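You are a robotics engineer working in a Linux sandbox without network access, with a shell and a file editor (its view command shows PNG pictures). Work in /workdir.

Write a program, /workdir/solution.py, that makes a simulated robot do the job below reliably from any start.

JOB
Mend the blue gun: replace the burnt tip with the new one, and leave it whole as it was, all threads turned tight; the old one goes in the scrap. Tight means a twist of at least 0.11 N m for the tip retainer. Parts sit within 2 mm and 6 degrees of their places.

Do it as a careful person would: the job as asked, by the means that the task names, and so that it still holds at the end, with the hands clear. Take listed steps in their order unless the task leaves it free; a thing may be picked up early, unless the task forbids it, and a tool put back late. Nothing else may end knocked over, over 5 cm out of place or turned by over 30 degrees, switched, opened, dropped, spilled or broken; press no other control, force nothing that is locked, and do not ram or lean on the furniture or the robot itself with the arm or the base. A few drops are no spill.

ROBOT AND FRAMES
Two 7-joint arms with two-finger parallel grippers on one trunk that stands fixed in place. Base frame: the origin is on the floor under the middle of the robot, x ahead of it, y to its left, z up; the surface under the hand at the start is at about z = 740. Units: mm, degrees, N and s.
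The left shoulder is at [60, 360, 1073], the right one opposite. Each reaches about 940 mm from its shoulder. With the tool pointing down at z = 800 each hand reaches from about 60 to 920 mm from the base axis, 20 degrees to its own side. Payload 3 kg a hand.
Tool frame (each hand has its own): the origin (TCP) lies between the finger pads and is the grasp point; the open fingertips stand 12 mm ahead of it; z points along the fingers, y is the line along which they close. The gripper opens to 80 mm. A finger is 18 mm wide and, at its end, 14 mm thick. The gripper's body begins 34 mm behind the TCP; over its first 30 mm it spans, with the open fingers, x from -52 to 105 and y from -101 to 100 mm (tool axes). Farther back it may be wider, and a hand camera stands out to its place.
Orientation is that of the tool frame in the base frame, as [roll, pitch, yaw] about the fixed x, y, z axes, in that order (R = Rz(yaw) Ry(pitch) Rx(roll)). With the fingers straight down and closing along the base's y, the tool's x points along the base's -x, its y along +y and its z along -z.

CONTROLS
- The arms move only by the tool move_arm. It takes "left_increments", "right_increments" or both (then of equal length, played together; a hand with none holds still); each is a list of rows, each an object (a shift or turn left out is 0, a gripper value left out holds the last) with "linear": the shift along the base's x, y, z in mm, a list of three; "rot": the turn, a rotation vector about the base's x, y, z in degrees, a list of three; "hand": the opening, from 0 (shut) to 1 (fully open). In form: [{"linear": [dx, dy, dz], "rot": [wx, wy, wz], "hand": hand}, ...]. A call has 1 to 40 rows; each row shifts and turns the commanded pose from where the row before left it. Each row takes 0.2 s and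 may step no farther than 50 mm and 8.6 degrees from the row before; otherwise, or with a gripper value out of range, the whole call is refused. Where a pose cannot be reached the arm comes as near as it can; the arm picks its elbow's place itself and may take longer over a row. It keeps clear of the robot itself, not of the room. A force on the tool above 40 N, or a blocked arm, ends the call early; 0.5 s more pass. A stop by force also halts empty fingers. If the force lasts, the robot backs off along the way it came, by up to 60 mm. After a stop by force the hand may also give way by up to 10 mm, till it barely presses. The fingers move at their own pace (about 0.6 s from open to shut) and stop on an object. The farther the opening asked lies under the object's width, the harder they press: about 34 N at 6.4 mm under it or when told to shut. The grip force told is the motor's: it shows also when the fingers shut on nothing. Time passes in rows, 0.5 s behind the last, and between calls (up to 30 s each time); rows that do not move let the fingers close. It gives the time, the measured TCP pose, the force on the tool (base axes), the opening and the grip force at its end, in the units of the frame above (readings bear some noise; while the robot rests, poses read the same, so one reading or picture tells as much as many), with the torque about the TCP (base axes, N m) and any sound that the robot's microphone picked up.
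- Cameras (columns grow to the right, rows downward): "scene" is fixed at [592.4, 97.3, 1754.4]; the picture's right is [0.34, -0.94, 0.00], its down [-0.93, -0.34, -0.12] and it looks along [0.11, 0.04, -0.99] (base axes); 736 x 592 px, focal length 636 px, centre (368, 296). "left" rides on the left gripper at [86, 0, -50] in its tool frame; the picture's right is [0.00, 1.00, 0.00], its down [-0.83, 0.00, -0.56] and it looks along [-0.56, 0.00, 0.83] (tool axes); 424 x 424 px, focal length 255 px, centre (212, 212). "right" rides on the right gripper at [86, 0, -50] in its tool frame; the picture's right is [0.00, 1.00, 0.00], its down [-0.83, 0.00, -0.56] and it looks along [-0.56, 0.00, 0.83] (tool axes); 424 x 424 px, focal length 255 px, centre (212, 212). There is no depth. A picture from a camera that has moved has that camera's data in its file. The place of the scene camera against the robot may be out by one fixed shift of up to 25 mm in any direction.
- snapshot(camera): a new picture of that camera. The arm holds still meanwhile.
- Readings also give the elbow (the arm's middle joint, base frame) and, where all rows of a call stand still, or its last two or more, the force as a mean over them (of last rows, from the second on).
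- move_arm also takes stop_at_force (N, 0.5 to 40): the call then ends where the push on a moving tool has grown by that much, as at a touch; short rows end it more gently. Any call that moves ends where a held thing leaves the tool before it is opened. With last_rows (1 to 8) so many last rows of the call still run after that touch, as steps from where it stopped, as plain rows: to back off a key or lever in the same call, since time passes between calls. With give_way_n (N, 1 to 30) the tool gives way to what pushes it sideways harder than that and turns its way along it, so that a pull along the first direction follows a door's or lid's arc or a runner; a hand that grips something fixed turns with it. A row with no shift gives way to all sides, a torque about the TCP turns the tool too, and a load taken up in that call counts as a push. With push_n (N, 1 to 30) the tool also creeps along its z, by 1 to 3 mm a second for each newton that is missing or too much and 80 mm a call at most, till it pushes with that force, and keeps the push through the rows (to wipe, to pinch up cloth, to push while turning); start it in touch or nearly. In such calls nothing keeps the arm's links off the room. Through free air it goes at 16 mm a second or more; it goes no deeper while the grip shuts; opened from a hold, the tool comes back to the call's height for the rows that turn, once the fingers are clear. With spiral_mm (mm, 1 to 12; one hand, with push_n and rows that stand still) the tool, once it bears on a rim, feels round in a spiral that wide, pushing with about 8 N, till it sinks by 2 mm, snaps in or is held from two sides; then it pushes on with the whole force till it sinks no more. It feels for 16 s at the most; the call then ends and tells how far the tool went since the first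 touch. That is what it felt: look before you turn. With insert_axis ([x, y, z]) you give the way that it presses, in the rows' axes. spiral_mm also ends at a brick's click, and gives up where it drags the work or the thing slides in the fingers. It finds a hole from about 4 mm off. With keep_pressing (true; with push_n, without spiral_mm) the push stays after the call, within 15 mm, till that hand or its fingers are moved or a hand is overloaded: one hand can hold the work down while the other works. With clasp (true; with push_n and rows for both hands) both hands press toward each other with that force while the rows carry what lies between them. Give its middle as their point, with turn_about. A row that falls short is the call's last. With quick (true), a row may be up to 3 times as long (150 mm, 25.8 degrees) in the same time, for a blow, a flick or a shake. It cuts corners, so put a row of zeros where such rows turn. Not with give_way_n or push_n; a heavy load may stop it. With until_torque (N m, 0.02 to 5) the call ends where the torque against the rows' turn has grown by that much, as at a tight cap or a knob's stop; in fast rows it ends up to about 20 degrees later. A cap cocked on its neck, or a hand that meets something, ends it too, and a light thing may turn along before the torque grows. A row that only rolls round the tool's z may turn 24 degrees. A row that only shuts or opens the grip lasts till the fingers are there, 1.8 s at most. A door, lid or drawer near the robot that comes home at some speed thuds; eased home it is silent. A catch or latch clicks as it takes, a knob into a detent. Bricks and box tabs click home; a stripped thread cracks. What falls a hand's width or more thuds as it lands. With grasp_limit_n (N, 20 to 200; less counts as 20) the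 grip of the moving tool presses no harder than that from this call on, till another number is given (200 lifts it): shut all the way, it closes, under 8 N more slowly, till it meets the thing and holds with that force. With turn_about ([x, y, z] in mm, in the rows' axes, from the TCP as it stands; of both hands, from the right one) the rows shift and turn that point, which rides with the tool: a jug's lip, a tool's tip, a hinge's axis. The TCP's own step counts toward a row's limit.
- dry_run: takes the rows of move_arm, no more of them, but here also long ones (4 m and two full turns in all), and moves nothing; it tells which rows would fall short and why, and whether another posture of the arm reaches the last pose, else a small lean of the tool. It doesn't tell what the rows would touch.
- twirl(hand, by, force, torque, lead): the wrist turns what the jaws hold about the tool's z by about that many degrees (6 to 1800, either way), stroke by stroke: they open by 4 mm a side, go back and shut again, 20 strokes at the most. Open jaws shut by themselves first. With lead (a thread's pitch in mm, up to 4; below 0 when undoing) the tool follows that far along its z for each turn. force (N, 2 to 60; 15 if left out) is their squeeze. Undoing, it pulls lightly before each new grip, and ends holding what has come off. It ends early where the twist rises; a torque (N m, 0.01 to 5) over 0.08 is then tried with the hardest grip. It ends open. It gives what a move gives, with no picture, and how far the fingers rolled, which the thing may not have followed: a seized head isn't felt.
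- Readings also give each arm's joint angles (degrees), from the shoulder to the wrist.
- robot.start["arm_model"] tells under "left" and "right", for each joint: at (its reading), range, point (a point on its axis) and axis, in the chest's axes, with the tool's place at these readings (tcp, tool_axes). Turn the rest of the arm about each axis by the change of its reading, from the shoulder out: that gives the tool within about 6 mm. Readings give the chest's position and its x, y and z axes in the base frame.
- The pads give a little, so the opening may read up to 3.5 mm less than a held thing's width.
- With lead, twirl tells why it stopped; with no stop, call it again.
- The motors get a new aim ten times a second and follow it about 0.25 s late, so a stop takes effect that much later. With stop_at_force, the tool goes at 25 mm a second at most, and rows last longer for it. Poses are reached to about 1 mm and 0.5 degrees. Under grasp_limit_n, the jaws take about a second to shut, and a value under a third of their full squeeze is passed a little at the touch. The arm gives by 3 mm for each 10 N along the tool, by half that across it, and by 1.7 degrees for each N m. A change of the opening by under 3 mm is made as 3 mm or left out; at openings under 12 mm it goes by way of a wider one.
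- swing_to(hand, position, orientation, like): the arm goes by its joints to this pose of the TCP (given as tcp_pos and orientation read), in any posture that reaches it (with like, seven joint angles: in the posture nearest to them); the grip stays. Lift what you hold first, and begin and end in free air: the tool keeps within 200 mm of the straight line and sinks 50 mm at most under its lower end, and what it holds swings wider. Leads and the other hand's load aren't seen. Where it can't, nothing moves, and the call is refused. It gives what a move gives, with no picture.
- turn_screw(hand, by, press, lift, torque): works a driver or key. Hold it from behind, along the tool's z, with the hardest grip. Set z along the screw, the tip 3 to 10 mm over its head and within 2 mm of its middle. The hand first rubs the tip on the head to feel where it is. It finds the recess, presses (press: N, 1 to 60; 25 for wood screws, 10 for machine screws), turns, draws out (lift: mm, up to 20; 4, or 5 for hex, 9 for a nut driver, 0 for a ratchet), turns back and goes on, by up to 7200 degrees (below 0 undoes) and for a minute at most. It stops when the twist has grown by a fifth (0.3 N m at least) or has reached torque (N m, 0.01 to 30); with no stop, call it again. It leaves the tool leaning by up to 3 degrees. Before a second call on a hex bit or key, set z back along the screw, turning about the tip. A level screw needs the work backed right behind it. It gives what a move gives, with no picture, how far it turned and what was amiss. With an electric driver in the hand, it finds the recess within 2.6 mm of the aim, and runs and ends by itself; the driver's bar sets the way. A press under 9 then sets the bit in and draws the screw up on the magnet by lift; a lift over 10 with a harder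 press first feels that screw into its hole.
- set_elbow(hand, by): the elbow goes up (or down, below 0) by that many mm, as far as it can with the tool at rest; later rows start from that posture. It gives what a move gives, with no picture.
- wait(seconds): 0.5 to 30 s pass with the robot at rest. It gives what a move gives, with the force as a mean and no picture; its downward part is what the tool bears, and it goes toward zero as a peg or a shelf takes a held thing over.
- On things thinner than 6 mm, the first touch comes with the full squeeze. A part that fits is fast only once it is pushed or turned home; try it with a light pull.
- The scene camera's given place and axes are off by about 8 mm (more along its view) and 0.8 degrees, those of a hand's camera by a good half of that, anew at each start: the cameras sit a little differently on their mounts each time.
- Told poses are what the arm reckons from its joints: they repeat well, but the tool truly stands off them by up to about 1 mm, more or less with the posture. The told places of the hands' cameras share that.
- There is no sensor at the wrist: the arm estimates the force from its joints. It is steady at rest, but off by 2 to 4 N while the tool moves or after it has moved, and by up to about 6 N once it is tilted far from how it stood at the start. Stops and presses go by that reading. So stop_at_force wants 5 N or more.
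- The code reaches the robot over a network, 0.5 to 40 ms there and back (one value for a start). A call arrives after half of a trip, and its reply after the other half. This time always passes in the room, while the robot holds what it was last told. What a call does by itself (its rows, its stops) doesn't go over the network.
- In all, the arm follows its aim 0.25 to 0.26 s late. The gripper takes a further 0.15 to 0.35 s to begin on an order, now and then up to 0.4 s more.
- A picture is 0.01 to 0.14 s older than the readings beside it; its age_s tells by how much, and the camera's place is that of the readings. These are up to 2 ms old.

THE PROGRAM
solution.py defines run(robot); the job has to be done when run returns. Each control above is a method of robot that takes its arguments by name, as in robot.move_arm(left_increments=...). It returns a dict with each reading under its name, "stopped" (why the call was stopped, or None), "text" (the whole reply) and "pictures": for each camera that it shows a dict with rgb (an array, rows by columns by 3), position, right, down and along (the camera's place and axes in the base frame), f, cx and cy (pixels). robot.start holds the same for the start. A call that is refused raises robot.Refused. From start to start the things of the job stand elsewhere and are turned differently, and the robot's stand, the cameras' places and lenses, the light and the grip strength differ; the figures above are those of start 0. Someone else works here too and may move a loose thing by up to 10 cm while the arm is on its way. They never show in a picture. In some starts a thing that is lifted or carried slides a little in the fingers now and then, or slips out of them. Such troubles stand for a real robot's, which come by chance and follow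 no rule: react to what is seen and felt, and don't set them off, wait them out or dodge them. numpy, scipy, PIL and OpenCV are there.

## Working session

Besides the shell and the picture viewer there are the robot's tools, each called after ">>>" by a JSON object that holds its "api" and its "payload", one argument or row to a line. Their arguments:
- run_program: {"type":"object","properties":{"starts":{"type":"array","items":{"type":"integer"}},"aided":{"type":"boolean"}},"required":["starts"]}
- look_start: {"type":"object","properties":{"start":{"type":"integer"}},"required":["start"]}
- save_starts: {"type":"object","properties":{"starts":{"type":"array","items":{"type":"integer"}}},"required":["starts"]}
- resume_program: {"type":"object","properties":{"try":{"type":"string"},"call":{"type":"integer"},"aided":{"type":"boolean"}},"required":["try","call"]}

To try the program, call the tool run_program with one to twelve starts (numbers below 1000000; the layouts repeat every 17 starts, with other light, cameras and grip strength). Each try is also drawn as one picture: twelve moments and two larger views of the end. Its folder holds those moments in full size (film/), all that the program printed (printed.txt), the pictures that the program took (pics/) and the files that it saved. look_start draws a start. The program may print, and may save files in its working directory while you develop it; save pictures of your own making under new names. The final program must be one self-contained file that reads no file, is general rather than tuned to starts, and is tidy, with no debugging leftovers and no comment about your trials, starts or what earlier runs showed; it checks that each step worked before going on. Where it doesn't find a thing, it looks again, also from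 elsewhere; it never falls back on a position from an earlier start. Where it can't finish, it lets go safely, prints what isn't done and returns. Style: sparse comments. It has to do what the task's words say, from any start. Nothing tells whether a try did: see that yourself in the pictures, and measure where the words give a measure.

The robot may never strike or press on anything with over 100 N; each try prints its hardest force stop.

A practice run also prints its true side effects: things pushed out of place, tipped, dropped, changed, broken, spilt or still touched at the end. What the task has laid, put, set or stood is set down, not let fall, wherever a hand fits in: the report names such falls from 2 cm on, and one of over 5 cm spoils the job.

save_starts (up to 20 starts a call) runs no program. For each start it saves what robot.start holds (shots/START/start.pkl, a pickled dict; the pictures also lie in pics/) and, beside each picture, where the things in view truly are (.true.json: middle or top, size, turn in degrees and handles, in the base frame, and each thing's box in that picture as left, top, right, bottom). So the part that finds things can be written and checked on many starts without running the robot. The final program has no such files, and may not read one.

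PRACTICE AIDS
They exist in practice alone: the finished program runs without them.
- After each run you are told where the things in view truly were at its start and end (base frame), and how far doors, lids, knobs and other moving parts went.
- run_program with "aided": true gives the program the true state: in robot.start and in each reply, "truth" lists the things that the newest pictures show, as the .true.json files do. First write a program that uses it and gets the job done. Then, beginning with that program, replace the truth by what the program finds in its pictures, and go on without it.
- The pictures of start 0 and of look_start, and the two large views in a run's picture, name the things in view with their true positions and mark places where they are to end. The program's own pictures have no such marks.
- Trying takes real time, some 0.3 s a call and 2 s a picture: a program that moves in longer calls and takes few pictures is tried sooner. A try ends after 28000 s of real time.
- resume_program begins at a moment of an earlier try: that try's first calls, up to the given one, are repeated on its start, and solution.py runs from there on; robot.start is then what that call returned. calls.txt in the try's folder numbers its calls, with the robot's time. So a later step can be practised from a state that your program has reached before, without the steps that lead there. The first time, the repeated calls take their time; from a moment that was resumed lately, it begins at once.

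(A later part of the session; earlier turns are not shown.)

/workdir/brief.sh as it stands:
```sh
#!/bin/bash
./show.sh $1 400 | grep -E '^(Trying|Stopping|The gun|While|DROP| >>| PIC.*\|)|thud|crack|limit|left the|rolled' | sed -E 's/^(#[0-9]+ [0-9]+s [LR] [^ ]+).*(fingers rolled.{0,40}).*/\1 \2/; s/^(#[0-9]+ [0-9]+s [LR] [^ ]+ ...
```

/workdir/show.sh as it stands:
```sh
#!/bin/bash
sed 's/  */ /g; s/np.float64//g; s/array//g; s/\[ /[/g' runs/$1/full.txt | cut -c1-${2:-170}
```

```bash
cd /workdir && ./show.sh 016_start8 150 | grep -n -E 'check_hold|set_on|Trying|>> (grasp|locate|plan_park)' | sed -n 1,48p; for s in 0 2 10; do ./brief.sh 016_start$s | grep -E 'check_hold|seen_on'; done
```

```text
26: >> plan_park p[638.3 117.2 785.9] yaw 0 lean 0 axis [0. 0. 1.]
29: PIC 6 park/check_hold | tip retainer (730, 90, 856) tilt 0 yaw -90 | gas nozzle (639, 117, 947) tilt 0 yaw -90
30: >> check_hold base [0. 0. 45.9] pitch 0 sure True nozzle at [639.1 117. 947.4] err [0.1 0. 0.4] true tilt 0
44: >> plan_park p[654.3 297.2 754.4] yaw 0 lean 0 axis [0. 0. 1.]
47: PIC 7 park/check_hold | tip retainer (654, 298, 919) tilt 0 yaw -89 | gas nozzle (639, 117, 778) tilt 0 yaw -90
48: >> check_hold base [0. 0. 14.4] pitch 0 sure True retainer at [654.5 297.5 918.8] err [0.5 -0.5 -0.2] true tilt 0
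62: PIC 8 scrap/check_hold | burnt tip (882, 135, 929) tilt 20 yaw -120
63: >> check_hold base [0.1 0. 36.1] pitch 0 sure True burnt tip at [883.7 134.3 928.1] err [1.7 -0.7 -0.9] true tilt 20
79: >> locate axis [0.0, 0.0, 1.0] new tip at [787.6 -58.1 761.5] err [-0.4 -0.1 0.5] true tilt 0
81: >> grasp left new tip p[786.9 -57.3 774.9] yaw -45 pitch -15 open 25 square True
88:#75 221s L set_on/gun_pose n7 p[786.9 -57.5 943.1] y-45 l[-10.4 -10.6] f[1. 0. -1.] w9.0 J-14
90:#77 223s L seat_tip/set_on n5 p[741.3 117.2 944. ] y-22 l[-5.5 -14.2] f[1. -0. -1.] w9.0 J-1
91:#78 225s L seat_tip/set_on n6 stop_a=12 p[741.4 117.1 915.2] y-22 l[-5.5 -14.2] f[-1. -0. -1.] w9.0 J-1
92: PIC 13 set_on/check_hold | new tip (742, 117, 903) tilt 0 yaw -91
93: >> check_hold base [8. 0. 33.7] pitch -15 sure True new tip at [742.4 116.8 902.1] err [0.4 -0.2 -0.9] true tilt 0
94:#80 227s L seat_tip/set_on n7 stop_a=12 p[729.5 89.8 906.8] y-22 l[-5.5 -14.2] f[1. -0. 0.] w9.0 J3
95:#81 228s L seat_tip/set_on n3 stop_a=12 p[730.1 89.4 895.8] y-22 l[-5.5 -14.2] f[0. -1. 0.] w9.0 J3
96:#82 232s L seat_tip/set_on n13 stop_a=6 p[729.5 89.7 882.1] y-22 l[-5.5 -14.2] f[1. 0. 1.] w9.0 J3 STOP
97:#83 233s L seat_tip/set_on n2 p[729.5 89.8 882.1] y-22 l[-5.5 -14.2] f[1. 0. 1.] w29.1 J3
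109: >> locate axis [0.0, 0.0, 1.0] retainer at [655.3 297.9 749.2] err [0.3 -0.1 0.2] true tilt 0
111: >> grasp left retainer p[655.3 297.9 754.5] yaw 0 pitch 0 open 37 square True
118:#101 258s L screw_on/set_on n7 p[656. 297.6 923.4] y0 l[-0. -0.1] f[1. -0. 1.] w20.8 J6
119:#102 259s L screw_on/set_on n5 p[730.7 119.8 931.3] y0 l[0.1 0. ] f[-0. 0. 1.] w20.8 J21
120: PIC 18 set_on/check_hold | tip retainer (730, 120, 927) tilt 0 yaw -90
121: >> check_hold base [15.7 0. 8. ] pitch 0 sure False retainer at [715. 119.7 932.5] err [-15. -0.3 5.5] true tilt 0
122: >> plan_park p[662. 277.2 751. ] yaw 0 lean 0 axis [0. 0. 1.]
123:#104 261s L set_on/park n5 p[661.4 276.7 920.5] y0 l[-0. -0.] f[1. -2. 0.] w20.8 J8
124: PIC 19 park/check_hold | tip retainer (661, 277, 916) tilt 0 yaw -90
125: >> check_hold base [15.7 0. 8. ] pitch 0 sure False retainer at [645.7 276.7 921.7] err [-15.3 -0.3 5.7] true tilt 0
126:#106 268s L set_on/park n31 stop_a=12 p[662.2 276.7 768.4] y0 l[0.1 0. ] f[0. 1. 0.] w20.8 J8
127:#107 271s L set_on/park n20 stop_a=6 p[662. 276.4 753.9] y0 l[0.1 0.1] f[1. -0. 1.] w20.8 J8 STOP
128:#108 272s L set_on/park n2 p[661.9 276.4 753.9] y0 l[0.1 0.1] f[1. -0. 1.] w40.6 J8
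129:#109 274s L set_on/park n4 p[662.2 276.7 804.6] y0 l[0.1 0. ] f[1. -1. 1.] w40.6 J8
130:Trying again: the retainer does not go on.
138: >> locate axis [0.0, 0.0, 1.0] retainer at [661.3 267.1 749.2] err [0.3 0.1 0.2] true tilt 0
140: >> grasp left retainer p[661.3 267.1 754.5] yaw 0 pitch 0 open 37 square True
148:#125 298s L screw_on/set_on n7 p[661.2 266.7 923.1] y0 l[0.3 0.2] f[-0. -2. 0.] w20.8 J10
149:#126 299s L screw_on/set_on n4 p[730.8 118.6 930.9] y0 l[0.1 0. ] f[0. -1. 1.] w20.8 J22
150: PIC 23 set_on/check_hold | tip retainer (731, 119, 926) tilt 0 yaw -82
151: >> check_hold base [15.4 0. 8.4] pitch 0 sure False retainer at [715.4 118.5 931.7] err [-15.6 -0.5 5.7] true tilt 0
152: >> plan_park p[661.7 277.2 751. ] yaw 0 lean 0 axis [0. 0. 1.]
153:#128 301s L set_on/park n5 p[661.5 276.6 919.9] y0 l[0.1 0. ] f[1. -2. 1.] w20.8 J9
154: PIC 24 park/check_hold | tip retainer (661, 277, 915) tilt 0 yaw -82
155: >> check_hold base [15.4 0. 8.4] pitch 0 sure False retainer at [646.1 276.5 920.7] err [-14.9 -0.5 5.7] true tilt 0
156:#130 308s L set_on/park n31 stop_a=12 p[661.6 277.4 768.1] y0 l[0.1 0. ] f[-0. -1. 1.] w20.8 J9
157:#131 311s L set_on/park n20 stop_a=6 p[662. 277.4 754.4] y0 l[0.1 0. ] f[0. -1. 2.] w20.8 J9 STOP
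158:#132 312s L set_on/park n11 stop_a=8 p[662.1 277.4 754.4] y0 l[0.1 0. ] f[1. -1. 2.] w20.8 J9 STOP
159:#133 314s L set_on/park n2 p[662.1 277.4 754.4] y0 l[0.1 0. ] f[1. -1. 1.] w40.9 J9
 PIC 6 park/check_hold | gas nozzle (654, 297, 948) tilt 0 yaw -90
 >> check_hold base [0.1 0. 46. ] pitch 0 sure True nozzle at [653.8 296.9 948.1] err [-0.2 -0.1 0.1] true tilt 0
 PIC 7 park/check_hold | tip retainer (642, 46, 918) tilt 1 yaw -59 | gas nozzle (654, 297, 778) tilt 0 yaw -90
 >> check_hold base [0.1 0. 14.4] pitch 0 sure True retainer at [641.7 45.6 918.1] err [-0.3 -0.4 0.1] true tilt 1
 PIC 8 park/check_hold | tip retainer (643, 46, 749) tilt 0 yaw -60 | burnt tip (658, -119, 931) tilt 0 yaw -90
 >> check_hold base [-0.1 0. 33. ] pitch 0 sure True burnt tip at [657.4 -119. 930.9] err [-0.6 -0. -0.1] true tilt 0
 PIC 12 scrap/check_hold | burnt tip (859, -29, 931) tilt 25 yaw -82
 >> check_hold base [0. 0. 32.7] pitch 0 sure True burnt tip at [859.5 -29.1 930.6] err [0.5 -0.1 -0.4] true tilt 25
 PIC 17 set_on/check_hold | new tip (730, 119, 903) tilt 0 yaw -109
 >> check_hold base [-0.1 0. 27.8] pitch 0 sure True new tip at [729.9 118.7 902.5] err [-0.1 -0.3 -0.5] true tilt 0
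 PIC 18 seat_tip/seen_on_gun | new tip (730, 89, 869) tilt 0 yaw -109
 >> seen_on_gun new tip True 0.7
 PIC 22 set_on/check_hold | tip retainer (730, 119, 926) tilt 0 yaw -69
 >> check_hold base [0. 0. 14.4] pitch 0 sure True retainer at [729.6 118.6 925.7] err [-0.4 -0.4 -0.3] true tilt 0
 PIC 23 screw_on/seen_on_gun | new tip (730, 90, 869) tilt 0 yaw -109 | tip retainer (730, 90, 859) tilt 0 yaw -69
 >> seen_on_gun retainer True 2.8
 PIC 24 screw_on/seen_on_gun | tip retainer (730, 90, 856) tilt 0 yaw -70
 >> seen_on_gun retainer True -0.6
 PIC 28 set_on/check_hold | gas nozzle (730, 119, 954) tilt 0 yaw -90
 >> check_hold base [-0. 0. 46.] pitch 0 sure True nozzle at [729.9 119.1 954.2] err [-0.1 0.1 0.2] true tilt 0
 PIC 29 click_on/seen_on_gun | gas nozzle (730, 90, 864) tilt 0 yaw -90
 >> seen_on_gun nozzle True 7.9
 PIC 30 click_on/seen_on_gun | gas nozzle (730, 90, 856) tilt 0 yaw -90
 >> seen_on_gun nozzle True 0.2
 PIC 6 park/check_hold | gas nozzle (751, -268, 948) tilt 0 yaw -90
 >> check_hold base [0. 0. 45.9] pitch 0 sure True nozzle at [751.6 -268.1 947.3] err [0.6 -0.1 -0.7] true tilt 0
 PIC 7 park/check_hold | tip retainer (688, -49, 918) tilt 1 yaw 84 | gas nozzle (752, -268, 778) tilt 0 yaw -90
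 >> check_hold base [0.1 0. 14.5] pitch 0 sure True retainer at [689.2 -48.9 918.4] err [1.2 0.1 0.4] true tilt 1
 PIC 8 scrap/check_hold | tip retainer (689, -49, 749) tilt 0 yaw 83 | burnt tip (887, -157, 931) tilt 20 yaw -90
 >> check_hold base [-0. 0. 33.] pitch 0 sure True burnt tip at [887.4 -157.3 931.4] err [0.4 -0.3 0.4] true tilt 20
 PIC 13 set_on/check_hold | new tip (780, -90, 902) tilt 0 yaw -147
 >> check_hold base [-0.1 0. 27.9] pitch 0 sure True new tip at [780.4 -89.8 902.1] err [0.4 0.2 0.1] true tilt 0
 PIC 14 seat_tip/seen_on_gun | new tip (780, -60, 869) tilt 0 yaw -147
 >> seen_on_gun new tip True 0.4
 PIC 18 set_on/check_hold | tip retainer (780, -89, 926) tilt 0 yaw 99
 >> check_hold base [-0. 0. 14.4] pitch 0 sure True retainer at [780.6 -89.6 925.5] err [0.6 -0.6 -0.5] true tilt 0
 PIC 19 screw_on/seen_on_gun | tip retainer (780, -60, 859) tilt 0 yaw 99
 >> seen_on_gun retainer True 3.1
 PIC 20 screw_on/seen_on_gun | tip retainer (780, -60, 856) tilt 0 yaw 98
 >> seen_on_gun retainer True -0.1
 PIC 24 set_on/check_hold | gas nozzle (780, -91, 954) tilt 0 yaw -90
 >> check_hold base [0. 0. 43.1] pitch 0 sure True nozzle at [781. -90.9 956.9] err [1. 0.1 2.9] true tilt 0
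 PIC 25 click_on/seen_on_gun | gas nozzle (780, -60, 862) tilt 0 yaw -90
 >> seen_on_gun nozzle True 5.5
 PIC 26 click_on/seen_on_gun | gas nozzle (780, -60, 856) tilt 0 yaw -90
 >> seen_on_gun nozzle True -0.0
 PIC 6 park/check_hold | gas nozzle (637, 105, 948) tilt 0 yaw -90
 >> check_hold base [0.1 0. 50.6] pitch 0 sure True nozzle at [637.8 105.4 942.6] err [0.8 0.4 -5.4] true tilt 0
 PIC 7 park/check_hold | tip retainer (659, 318, 919) tilt 0 yaw -89 | gas nozzle (638, 105, 778) tilt 0 yaw -90
 >> check_hold base [0.1 0. 14.6] pitch 0 sure True retainer at [658.2 318.1 919.4] err [-0.8 0.1 0.4] true tilt 0
 PIC 8 scrap/check_hold | tip retainer (659, 318, 749) tilt 0 yaw -89 | burnt tip (846, 28, 931) tilt 20 yaw -84
 >> check_hold base [-0. 0. 33.] pitch 0 sure True burnt tip at [845.9 28.3 930.7] err [-0.1 0.3 -0.3] true tilt 20
 PIC 13 park/check_hold | new tip (670, -103, 931) tilt 0 yaw -89
 >> check_hold base [0.1 0. 27.7] pitch 0 sure True new tip at [670. -103.2 930.1] err [0. -0.2 -0.9] true tilt 0
 PIC 17 set_on/check_hold | new tip (730, 120, 903) tilt 0 yaw -90
 >> check_hold base [-0.2 0. 27.7] pitch 0 sure True new tip at [730.4 119.8 902.2] err [0.4 -0.2 -0.8] true tilt 0
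 PIC 18 seat_tip/seen_on_gun | new tip (730, 90, 869) tilt 0 yaw -90
 >> seen_on_gun new tip True 1.1
 PIC 22 set_on/check_hold | tip retainer (730, 119, 926) tilt 0 yaw -89
 >> check_hold base [-0. 0. 14.4] pitch 0 sure True retainer at [730.1 119.2 925.6] err [0.1 0.2 -0.4] true tilt 0
 PIC 23 screw_on/seen_on_gun | tip retainer (730, 90, 859) tilt 0 yaw -89
 >> seen_on_gun retainer True 3.6
 PIC 25 screw_on/seen_on_gun | tip retainer (730, 90, 856) tilt 0 yaw -90
 >> seen_on_gun retainer True 0.7
 PIC 30 set_on/check_hold | gas nozzle (731, 120, 953) tilt 0 yaw -90
 >> check_hold base [-0.1 0. 51.5] pitch 0 sure True nozzle at [730.9 120. 948.5] err [-0.1 -0. -4.5] true tilt 0
 PIC 31 click_on/seen_on_gun | gas nozzle (730, 90, 867) tilt 0 yaw -90
 >> seen_on_gun nozzle True 10.7
 PIC 32 click_on/seen_on_gun | gas nozzle (730, 90, 856) tilt 0 yaw -90
 >> seen_on_gun nozzle True 0.0
```

```bash
cd /workdir; ls; wc -l src/*; cat src/a_vision.py
```

```text
__pycache__
ba.py
base.py
brief.sh
drop.py
e1.py
e2.py
e3.py
e4.py
e5.py
e6.py
e7.py
final.py
lg.py
m.png
mk.sh
mont.py
ov.py
pics
runs
shots
show.sh
solution.py
src
src_v1
src_v2
start0
survey.py
t1.py
t2.py
t3.py
t4.py
t5.py
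t6.py
t_cal.py
t_cal2.py
tjob.py
tmc.py
tplan.py
tplan2.py
tv.py
tv2.py
tv3.py
tv4.py
tv5.py
tv6.py
u1.py
u2.py
u3.py
u4.py
x1.py
  385 src/a_vision.py
  288 src/b_hand.py
  724 src/c_job.py
   79 src/z_dbg.py
 1476 total
"""Replace the burnt tip of the blue welding gun."""
import copy
import itertools

import cv2
import numpy as np
from scipy.ndimage import binary_fill_holes, map_coordinates
from scipy.optimize import least_squares
from scipy.spatial.transform import Rotation

TABLE = 740.0
UP = np.array([0.0, 0.0, 1.0])
DOWN = np.diag([-1.0, 1.0, -1.0])

# Outlines as (height above the foot, radius).
NOZZLE = [(0, 16), (58, 16), (76, 11.5)]
RETAINER = [(0, 10.3), (18.5, 10.3)]
TIP = [(0, 3.8), (7, 3.8), (7, 6.5), (10, 6.5), (10, 4.9), (37, 4.9), (43, 3.3)]
HANDLE = [(64, 16), (200, 16)]
TRAY = np.array([94.0, 74.0, 28.0])
PIXEL_ERROR = 0.4


def unit(v):
    return np.asarray(v, float) / np.linalg.norm(v)


def turn(vector):
    return Rotation.from_rotvec(vector, degrees=True).as_matrix()


def heading(angle):
    return np.array([np.cos(np.radians(angle)), np.sin(np.radians(angle)), 0.0])


def bearing(v):
    return np.degrees(np.arctan2(v[1], v[0]))


def at(p, z):
    return np.array([p[0], p[1], z], float)


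def flat(v):
    return float(np.hypot(v[0], v[1]))


def ramp(x, low, high):
    return np.clip((x - low) / (high - low), 0, 1)


def blur(image, sigma):
    return cv2.GaussianBlur(image.astype(np.float32), (0, 0), sigma)


def disc(radius):
    return cv2.getStructuringElement(cv2.MORPH_ELLIPSE, (2 * radius + 1,) * 2)


def filled(image):
    solid = (image > 0.5).astype(np.uint8)
    solid[-1:] = cv2.morphologyEx(solid[-1:], cv2.MORPH_CLOSE, np.ones((1, 81)))
    return np.maximum(image, cv2.erode(binary_fill_holes(solid).astype(np.float32), disc(1)))


def sample(image, uv):
    return map_coordinates(image, [uv[..., 1] - 0.5, uv[..., 0] - 0.5], order=1, mode="nearest")


def corners(xs, ys, zs):
    return np.array(list(itertools.product(xs, ys, zs)), float)


def lathe(outline, foot, axis=UP):
    """The convex pieces of a turned part."""
    side = unit(np.cross(axis, UP if abs(axis[2]) < 0.7 else [1, 0, 0]))
    a = np.linspace(0, 2 * np.pi, 24, endpoint=False)[:, None]
    ring = np.cos(a) * side + np.sin(a) * np.cross(axis, side)
    return [np.vstack([foot + axis * z + ring * r for z, r in pair])
            for pair in zip(outline, outline[1:]) if pair[0][0] != pair[1][0]]


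def tray_shape(x):
    box = corners((-0.5, 0.5), (-0.5, 0.5), (0, 1)) * TRAY
    return [box @ turn(UP * x[2]).T + at(x, TABLE)]


def finger_shapes(opening):
    """Tips and shanks of both fingers, in tool axes."""
    h = opening / 2
    tip = corners((-9, 9), (h, h + 14.5), (-3.5, 12))
    shank = np.vstack([corners((-9, 9), (h + 8, h + 16), [-3]), corners((-11, 11), (h + 18, h + 34), [-22]),
                       corners((-11, 11), (h + 12, h + 40), [-34])])
    return [piece * [1, s, 1] for piece in (tip, shank) for s in (1, -1)]


def pad_edges(opening):
    """Points on the edges of the black pads, each with a neighbour further along the edge."""
    h = opening / 2 - 0.2
    even = np.linspace(0.2, 0.82, 7)
    edges = [((8.5, h, 10.4), (8.5, h + 9.4, 10.4), even),
             ((8.5, h + 9.4, 10.4), (8.5, h + 9.6, -4.55), even),
             ((8.5, h + 9.6, -4.55), (8.5, h, -4.55), even),
             ((8.5, h + 8.65, -4.55), (-8.5, h + 8.3, -4.9), even),
             ((-8.5, h + 8.3, -4.9), (-8.5, h, -4.9), even),
             ((-8.5, h, -4.9), (-8.5, h, 10.4), np.array([0.08, 0.16, 0.24, 0.8, 0.88]))]
    points, ahead = [], []
    for s, (a, b, t) in itertools.product((1, -1), edges):
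        a, b = np.multiply(a, [1, s, 1]), np.multiply(b, [1, s, 1])
        points.append(a + t[:, None] * (b - a))
        ahead.append(points[-1] + 0.1 * s * (b - a))
    return np.vstack(points), np.vstack(ahead)


def calibrate(shots, eye, axes):
    """Where a hand's camera really sits, from its own pads. shots: (picture, opening)."""
    lens = shots[0][0]
    greys = [blur(picture["rgb"].mean(2), 0.8) for picture, _ in shots]
    edges = [pad_edges(opening) for _, opening in shots]

    def mount(x):
        return eye + axes @ x[:3], axes @ turn(x[3:])

    def project(points, origin, frame):
        q = (points - origin) @ frame
        return q[..., :2] / q[..., 2:] * lens["f"] + (lens["cx"], lens["cy"])

    def outline(x, edge):
        uv, ahead = (project(points, *mount(x)) for points in edge)
        t = ahead - uv
        return uv, np.c_[t[:, 1], -t[:, 0]] / np.linalg.norm(t, axis=1)[:, None]

    span = np.arange(-14, 14.1, 0.7)
    shifts = corners(span, span, np.arange(-21, 21.1, 1.4))
    score = 0
    for grey, edge in zip(greys, edges):
        normal = outline(np.zeros(6), edge)[1][::3]
        uv = project(edge[0][::3], (eye + shifts @ axes.T)[:, None], axes)
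        level = np.log(grey + 10)
        score += np.clip(sample(level, uv + 2 * normal) - sample(level, uv - 2 * normal), -0.3, 0.6).mean(1)
    x = np.r_[shifts[score.argmax()], 0, 0, 0]
    for width in (4, 2.5, 2):
        d = np.arange(-width, width + 0.01, 0.1)
        found = []
        for grey, edge in zip(greys, edges):
            uv, normal = outline(x, edge)
            line, step = uv[:, None] + d[:, None] * normal[:, None], 0.7 * normal[:, None]
            rise = sample(grey, line + step) - sample(grey, line - step)
            k = rise.argmax(1)
            good = (rise.max(1) > 4) & (k > 0) & (k < len(d) - 1)
            found.append((edge, uv + d[k, None] * normal, normal * good[:, None]))

        def misfit(x):
            off = [((outline(x, edge)[0] - uv) * normal).sum(1) for edge, uv, normal in found]
            return np.r_[np.concatenate(off) / np.sqrt(len(found)), x[3:] / 0.45]

        x = least_squares(misfit, x, loss="soft_l1", f_scale=0.4).x
    return mount(x)


class View:
    """One picture, with its camera's place and maps of the colours that matter."""

    def __init__(self, picture, eye, axes, hidden=()):
        self.eye, self.axes, self.f = eye, axes, picture["f"]
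        self.centre = np.array([picture["cx"], picture["cy"]], float)
        rgb = blur(picture["rgb"], 0.6) + 1
        self.size = np.array(rgb.shape[1::-1])
        lit = rgb[rgb[..., 1] > np.percentile(rgb[..., 1], 30)]
        rgb /= np.median(lit / lit[:, 1:2], axis=0) * np.median(lit[:, 1])
        r, g, b = rgb.transpose(2, 0, 1)
        self.grey = rgb.mean(2)
        self.tint = (rgb.max(2) - rgb.min(2)) / (rgb.max(2) + 0.06)
        chroma = r - b
        strength = chroma / (r + 0.04)
        hue = (g - b) / np.maximum(chroma, 0.02)

        def tinted(low, high, least):
            own = chroma * ramp(hue, low - 0.08, low) * ramp(hue, high + 0.08, high)
            sure = cv2.dilate(ramp(strength, least, least + 0.12) * (own > 0.5 * chroma), disc(2))
            image = sure * ramp(own / np.maximum(cv2.dilate(own, disc(2)), 0.1), 0.2, 0.8)
            shining = np.isin(glares, glares[cv2.dilate(image, disc(2)) > 0.7]) & small_glare
            return filled(cv2.morphologyEx(np.maximum(image, shining), cv2.MORPH_CLOSE, disc(2)))

        _, glares, stats, _ = cv2.connectedComponentsWithStats((picture["rgb"][..., 0] > 240).astype(np.uint8))
        small_glare = (stats[:, 4] < 3000)[glares]
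        copper = tinted(0.2, 0.42, 0.3)
        around = cv2.morphologyEx(self.grey, cv2.MORPH_CLOSE, disc(17))
        self.colour = {"copper": copper,
                       "brass": tinted(0.52, 1.0, 0.26),
                       "yellow": tinted(0.62, 1.0, 0.42),
                       "burnt": np.maximum(copper, ramp(self.grey / around, 0.8, 0.4) * ramp(chroma, 0.3, 0.2)),
                       "blue": ramp((b - r) / (b + 0.04), 0.2, 0.4)}
        self.open = ~self.covered(hidden, 3)

    def project(self, points):
        q = (np.asarray(points) - self.eye) @ self.axes
        return q[..., :2] / np.maximum(q[..., 2:], 5) * self.f + self.centre

    def on_level(self, uv, z):
        ray = np.concatenate([(uv - self.centre) / self.f, np.ones_like(uv[..., :1])], -1) @ self.axes.T
        return self.eye + ray * (z - self.eye[2]) / np.minimum(ray[..., 2:], -1e-3)

    def shows(self, points):
        uv = self.project(points)
        inside = ((uv > 4) & (uv < self.size - 4)).all(-1)
        u, v = np.moveaxis(np.clip(uv, 0, self.size - 1).astype(int), -1, 0)
        return inside & self.open[v, u]

    def draw(self, pieces, box):
        width, height = box[2] - box[0], box[3] - box[1]
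        canvas = np.zeros((4 * height, 4 * width), np.uint8)
        for piece in pieces:
            uv = (self.project(piece) - box[:2]) * 4 - 0.5
            cv2.fillConvexPoly(canvas, cv2.convexHull(np.round(uv * 16).astype(np.int32)), 255, shift=4)
        return cv2.resize(canvas, (width, height), interpolation=cv2.INTER_AREA) / np.float32(255)

    def covered(self, pieces, margin):
        return cv2.dilate(self.draw(pieces, (0, 0, *self.size)), disc(margin)) > 0.05

    def without(self, pieces, margin):
        """This view with some shapes masked out."""
        view = copy.copy(self)
        view.open = self.open & ~self.covered(pieces, margin)
        return view

    def share(self, colour, pieces):
        """How much of a shape shows the colour."""
        inside = self.covered(pieces, 0) & self.open
        return self.colour[colour][inside].sum() / max(inside.sum(), 1)

    def area(self, pixels, place):
        """The size in mm2 of so many pixels at that place."""
        return pixels * ((place - self.eye) @ self.axes[:, 2] / self.f) ** 2

    def bare(self):
        """The pixels that show bare bench: wide, smooth and grey."""
        level = blur(np.log(self.grey + 0.05), 1.0)
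        slope = np.hypot(*np.gradient(level))
        rough = ((slope > 0.03) | (blur(self.tint, 1.0) > 0.24)).astype(np.uint8)
        rough = cv2.morphologyEx(rough, cv2.MORPH_CLOSE, disc(2))
        count, labels, stats, _ = cv2.connectedComponentsWithStats(1 - rough, connectivity=4)
        wide = [i for i in range(1, count) if stats[i, 4] > 7000 and np.median(self.grey[labels == i]) > 0.62]
        _, labels, stats, _ = cv2.connectedComponentsWithStats((~np.isin(labels, wide)).astype(np.uint8))
        return (labels == 0) | (stats[:, 4] < 70)[labels]

    def patches(self, colour, least=12):
        """The pixels of each patch of a colour."""
        mask = ((self.colour[colour] > 0.6) & self.open).astype(np.uint8)
        count, labels, stats, _ = cv2.connectedComponentsWithStats(cv2.morphologyEx(mask, cv2.MORPH_CLOSE, disc(1)))
        return [np.argwhere(labels == i)[:, ::-1] + 0.5 for i in range(1, count) if stats[i, 4] >= least]


def fit(views, colour, shape, x, spread=99):
    """Moves shape(x) onto the colour in the views. Gives x and how well the outlines agree, 0 to 1."""
    x = start = np.array(x, float)
    prior = np.ones(len(x)) / np.square(spread)
    for sigma in (3.0, 1.0):
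        crops, weights = [], []
        for view in views:
            uv = view.project(np.vstack(shape(x)))
            low = np.clip(uv.min(0) - 6 * sigma, 0, view.size).astype(int)
            high = np.clip(uv.max(0) + 6 * sigma, 0, view.size).astype(int)
            if (high - low).min() > 4:
                part, box = np.s_[low[1]:high[1], low[0]:high[0]], (*low, *high)
                crops.append((view, box, blur(view.colour[colour][part], sigma), view.open[part]))
                edges = np.square(np.gradient(blur(view.draw(shape(x), box), sigma))).sum()
                weights.append(np.full(view.open[part].sum(), 2 / (edges + 1) / PIXEL_ERROR ** 2))
        if not crops:
            return x, 0.0

        def drawn(x):
            pieces = shape(x)
            return np.concatenate([blur(view.draw(pieces, box), sigma)[keep] for view, box, _, keep in crops])

        seen = np.concatenate([image[keep] for _, _, image, keep in crops])
        for _ in range(4):
            slope = np.array([drawn(x + d / 2) - drawn(x - d / 2) for d in np.eye(len(x))])
            pull = slope * np.concatenate(weights)
            step = np.linalg.solve(pull @ slope.T + np.diag(prior), pull @ (seen - drawn(x)) + prior * (start - x))
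            x = x + np.clip(step, -8, 8)
            if abs(step).max() < 0.05:
                break
    model = drawn(x)
    return x, float(np.minimum(model, seen).sum() / (np.maximum(model, seen).sum() + 1e-6))


def over_bench(p):
    return 430 < p[0] < 940 and abs(p[1]) < 700


def patch_places(view, colour, z, areas):
    """Pixels, centre and long direction of each patch of a colour whose area (mm2) lies in the range."""
    for pixels in view.patches(colour):
        centre = view.on_level(pixels.mean(0), z)
        if over_bench(centre) and areas[0] < view.area(len(pixels), centre) < areas[1]:
            spread = np.cov(view.on_level(pixels, z)[:, :2].T)
            yield pixels, centre, bearing(np.linalg.eigh(spread)[1][:, 1])


def spot_gun(view, seat):
    """The nozzle's foot and the handle's bearing: a copper tube with a blue handle beside it."""
    for _, centre, _ in patch_places(view, "copper", seat + 38, (500, 3600)):
        foot, score = fit([view], "copper", lambda x: lathe(NOZZLE, at(x, seat)), centre[:2])
        root = at(foot, TABLE + 29)
        blue = np.vstack([view.on_level(pixels, root[2]) - root for pixels in view.patches("blue")] + [UP * 999])
        blue = blue[np.linalg.norm(blue, axis=1) < 210]
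        if score > 0.6 and len(blue) > 150:
            way, score = fit([view], "blue", lambda x: lathe(HANDLE, root, heading(x[0])), [bearing(blue.mean(0))])
            if score > 0.4:
                return at(foot, seat), way[0]
    return None


def spot_tray(view):
    """How well the yellow tray is seen, and its middle and turn."""
    best = (0.0, None)
    for pixels, centre, _ in patch_places(view, "yellow", TABLE + 14, (1500, 11000)):
        yellow = view.colour["yellow"] > 0.6
        near = np.argwhere(yellow)[:, ::-1] + 0.5
        near = near[np.linalg.norm(view.on_level(near, centre[2]) - centre, axis=1) < 62]
        whole = np.zeros(yellow.shape, np.float32)
        cv2.fillConvexPoly(whole, cv2.convexHull(np.vstack([pixels, near]).astype(np.int32)), 1)
        view.colour["tray"] = whole
        for angle in range(0, 180, 30):
            x, score = fit([view], "tray", tray_shape, [*centre[:2], angle])
            score *= view.shows(tray_shape(x)[0]).mean() ** 0.25
            best = max(best, (score, x), key=lambda option: option[0])
    return best


def rest_fits(views, part, middle, angles):
    """The part fitted standing, and lying along each angle: (score, foot, axis), best first."""
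    def lying(x):
        axis = heading(x[3]) * np.cos(np.radians(x[4])) + UP * np.sin(np.radians(x[4]))
        return x[:3] - axis * part.length / 2, axis

    free = 3 if len(views) > 1 else 0.01
    x, score = fit(views, part.colour, part.shape, at(middle, TABLE), (99, 99, free))
    options = [(score + 0.02, x, UP)]
    if part.outline is NOZZLE:
        x, score = fit(views, part.colour, lambda x: part.shape(x, -UP), x + UP * part.length, (99, 99, free))
        options.append((score - 0.01, x, -UP))
    low = views[0].on_level(views[0].project(middle), TABLE + part.width / 2 + 0.5)
    for angle in angles:
        x, score = fit(views, part.colour, lambda x: part.shape(*lying(x)), [*low, angle, 0], (99, 99, free, 99, free))
        options.append((score, *lying(x)))
    return sorted(options, key=lambda option: -option[0])


def spot_part(view, part):
    """Every place where the part seems to be on the bench: (score, middle, long direction)."""
    side = 1.6 * part.radius * part.length
    found = []
    for pixels, centre, angle in patch_places(view, part.colour, TABLE + part.length / 2, (0.2 * side, 2.2 * side)):
        if part.colour != "burnt" or 0.03 < sample(view.colour["copper"], pixels).mean() < 0.6:
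            score, foot, axis = rest_fits([view], part, centre, (angle, angle + 180))[0]
            shown = view.shows(part.cloud(foot, axis)).mean()
            if score > 0.6 and shown > 0.6:
                found.append((score * shown, foot + axis * part.length / 2, angle))
    return found


def bore_is_up(views, retainer):
    """Whether a standing retainer shows its wide threaded bore rather than its narrow hole."""
    ring, ratios = np.array([heading(angle) for angle in range(0, 360, 15)]), []
    for view in views:
        middle = retainer.middle()
        x, _ = fit([view], retainer.colour, lambda x: retainer.shape(at(x, middle[2] - retainer.length / 2)), middle[:2])
        top = at(x, middle[2] + retainer.length / 2)
        inner, outer = (sample(view.grey, view.project(top + r * ring)) for r in (6.6, 8.8))
        ratios.append(np.median(inner / outer))
    return np.mean(ratios) < 0.72


def clutter(views, centre, span, apart=()):
    """Bench points round the centre, and which of them no view shows as bare."""
    steps = np.arange(-span, span + 1, 4.0)
    points = corners(centre[0] + steps, centre[1] + steps, [TABLE])
    seen, bare = np.zeros((2, len(points)), bool)
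    for view in views:
        shown, uv = view.shows(points), view.project(points)
        seen |= shown
        bare |= shown & (sample((view.bare() | view.covered(apart, 9)).astype(np.float32), uv) > 0.5)
    return points, seen & ~bare, seen
```

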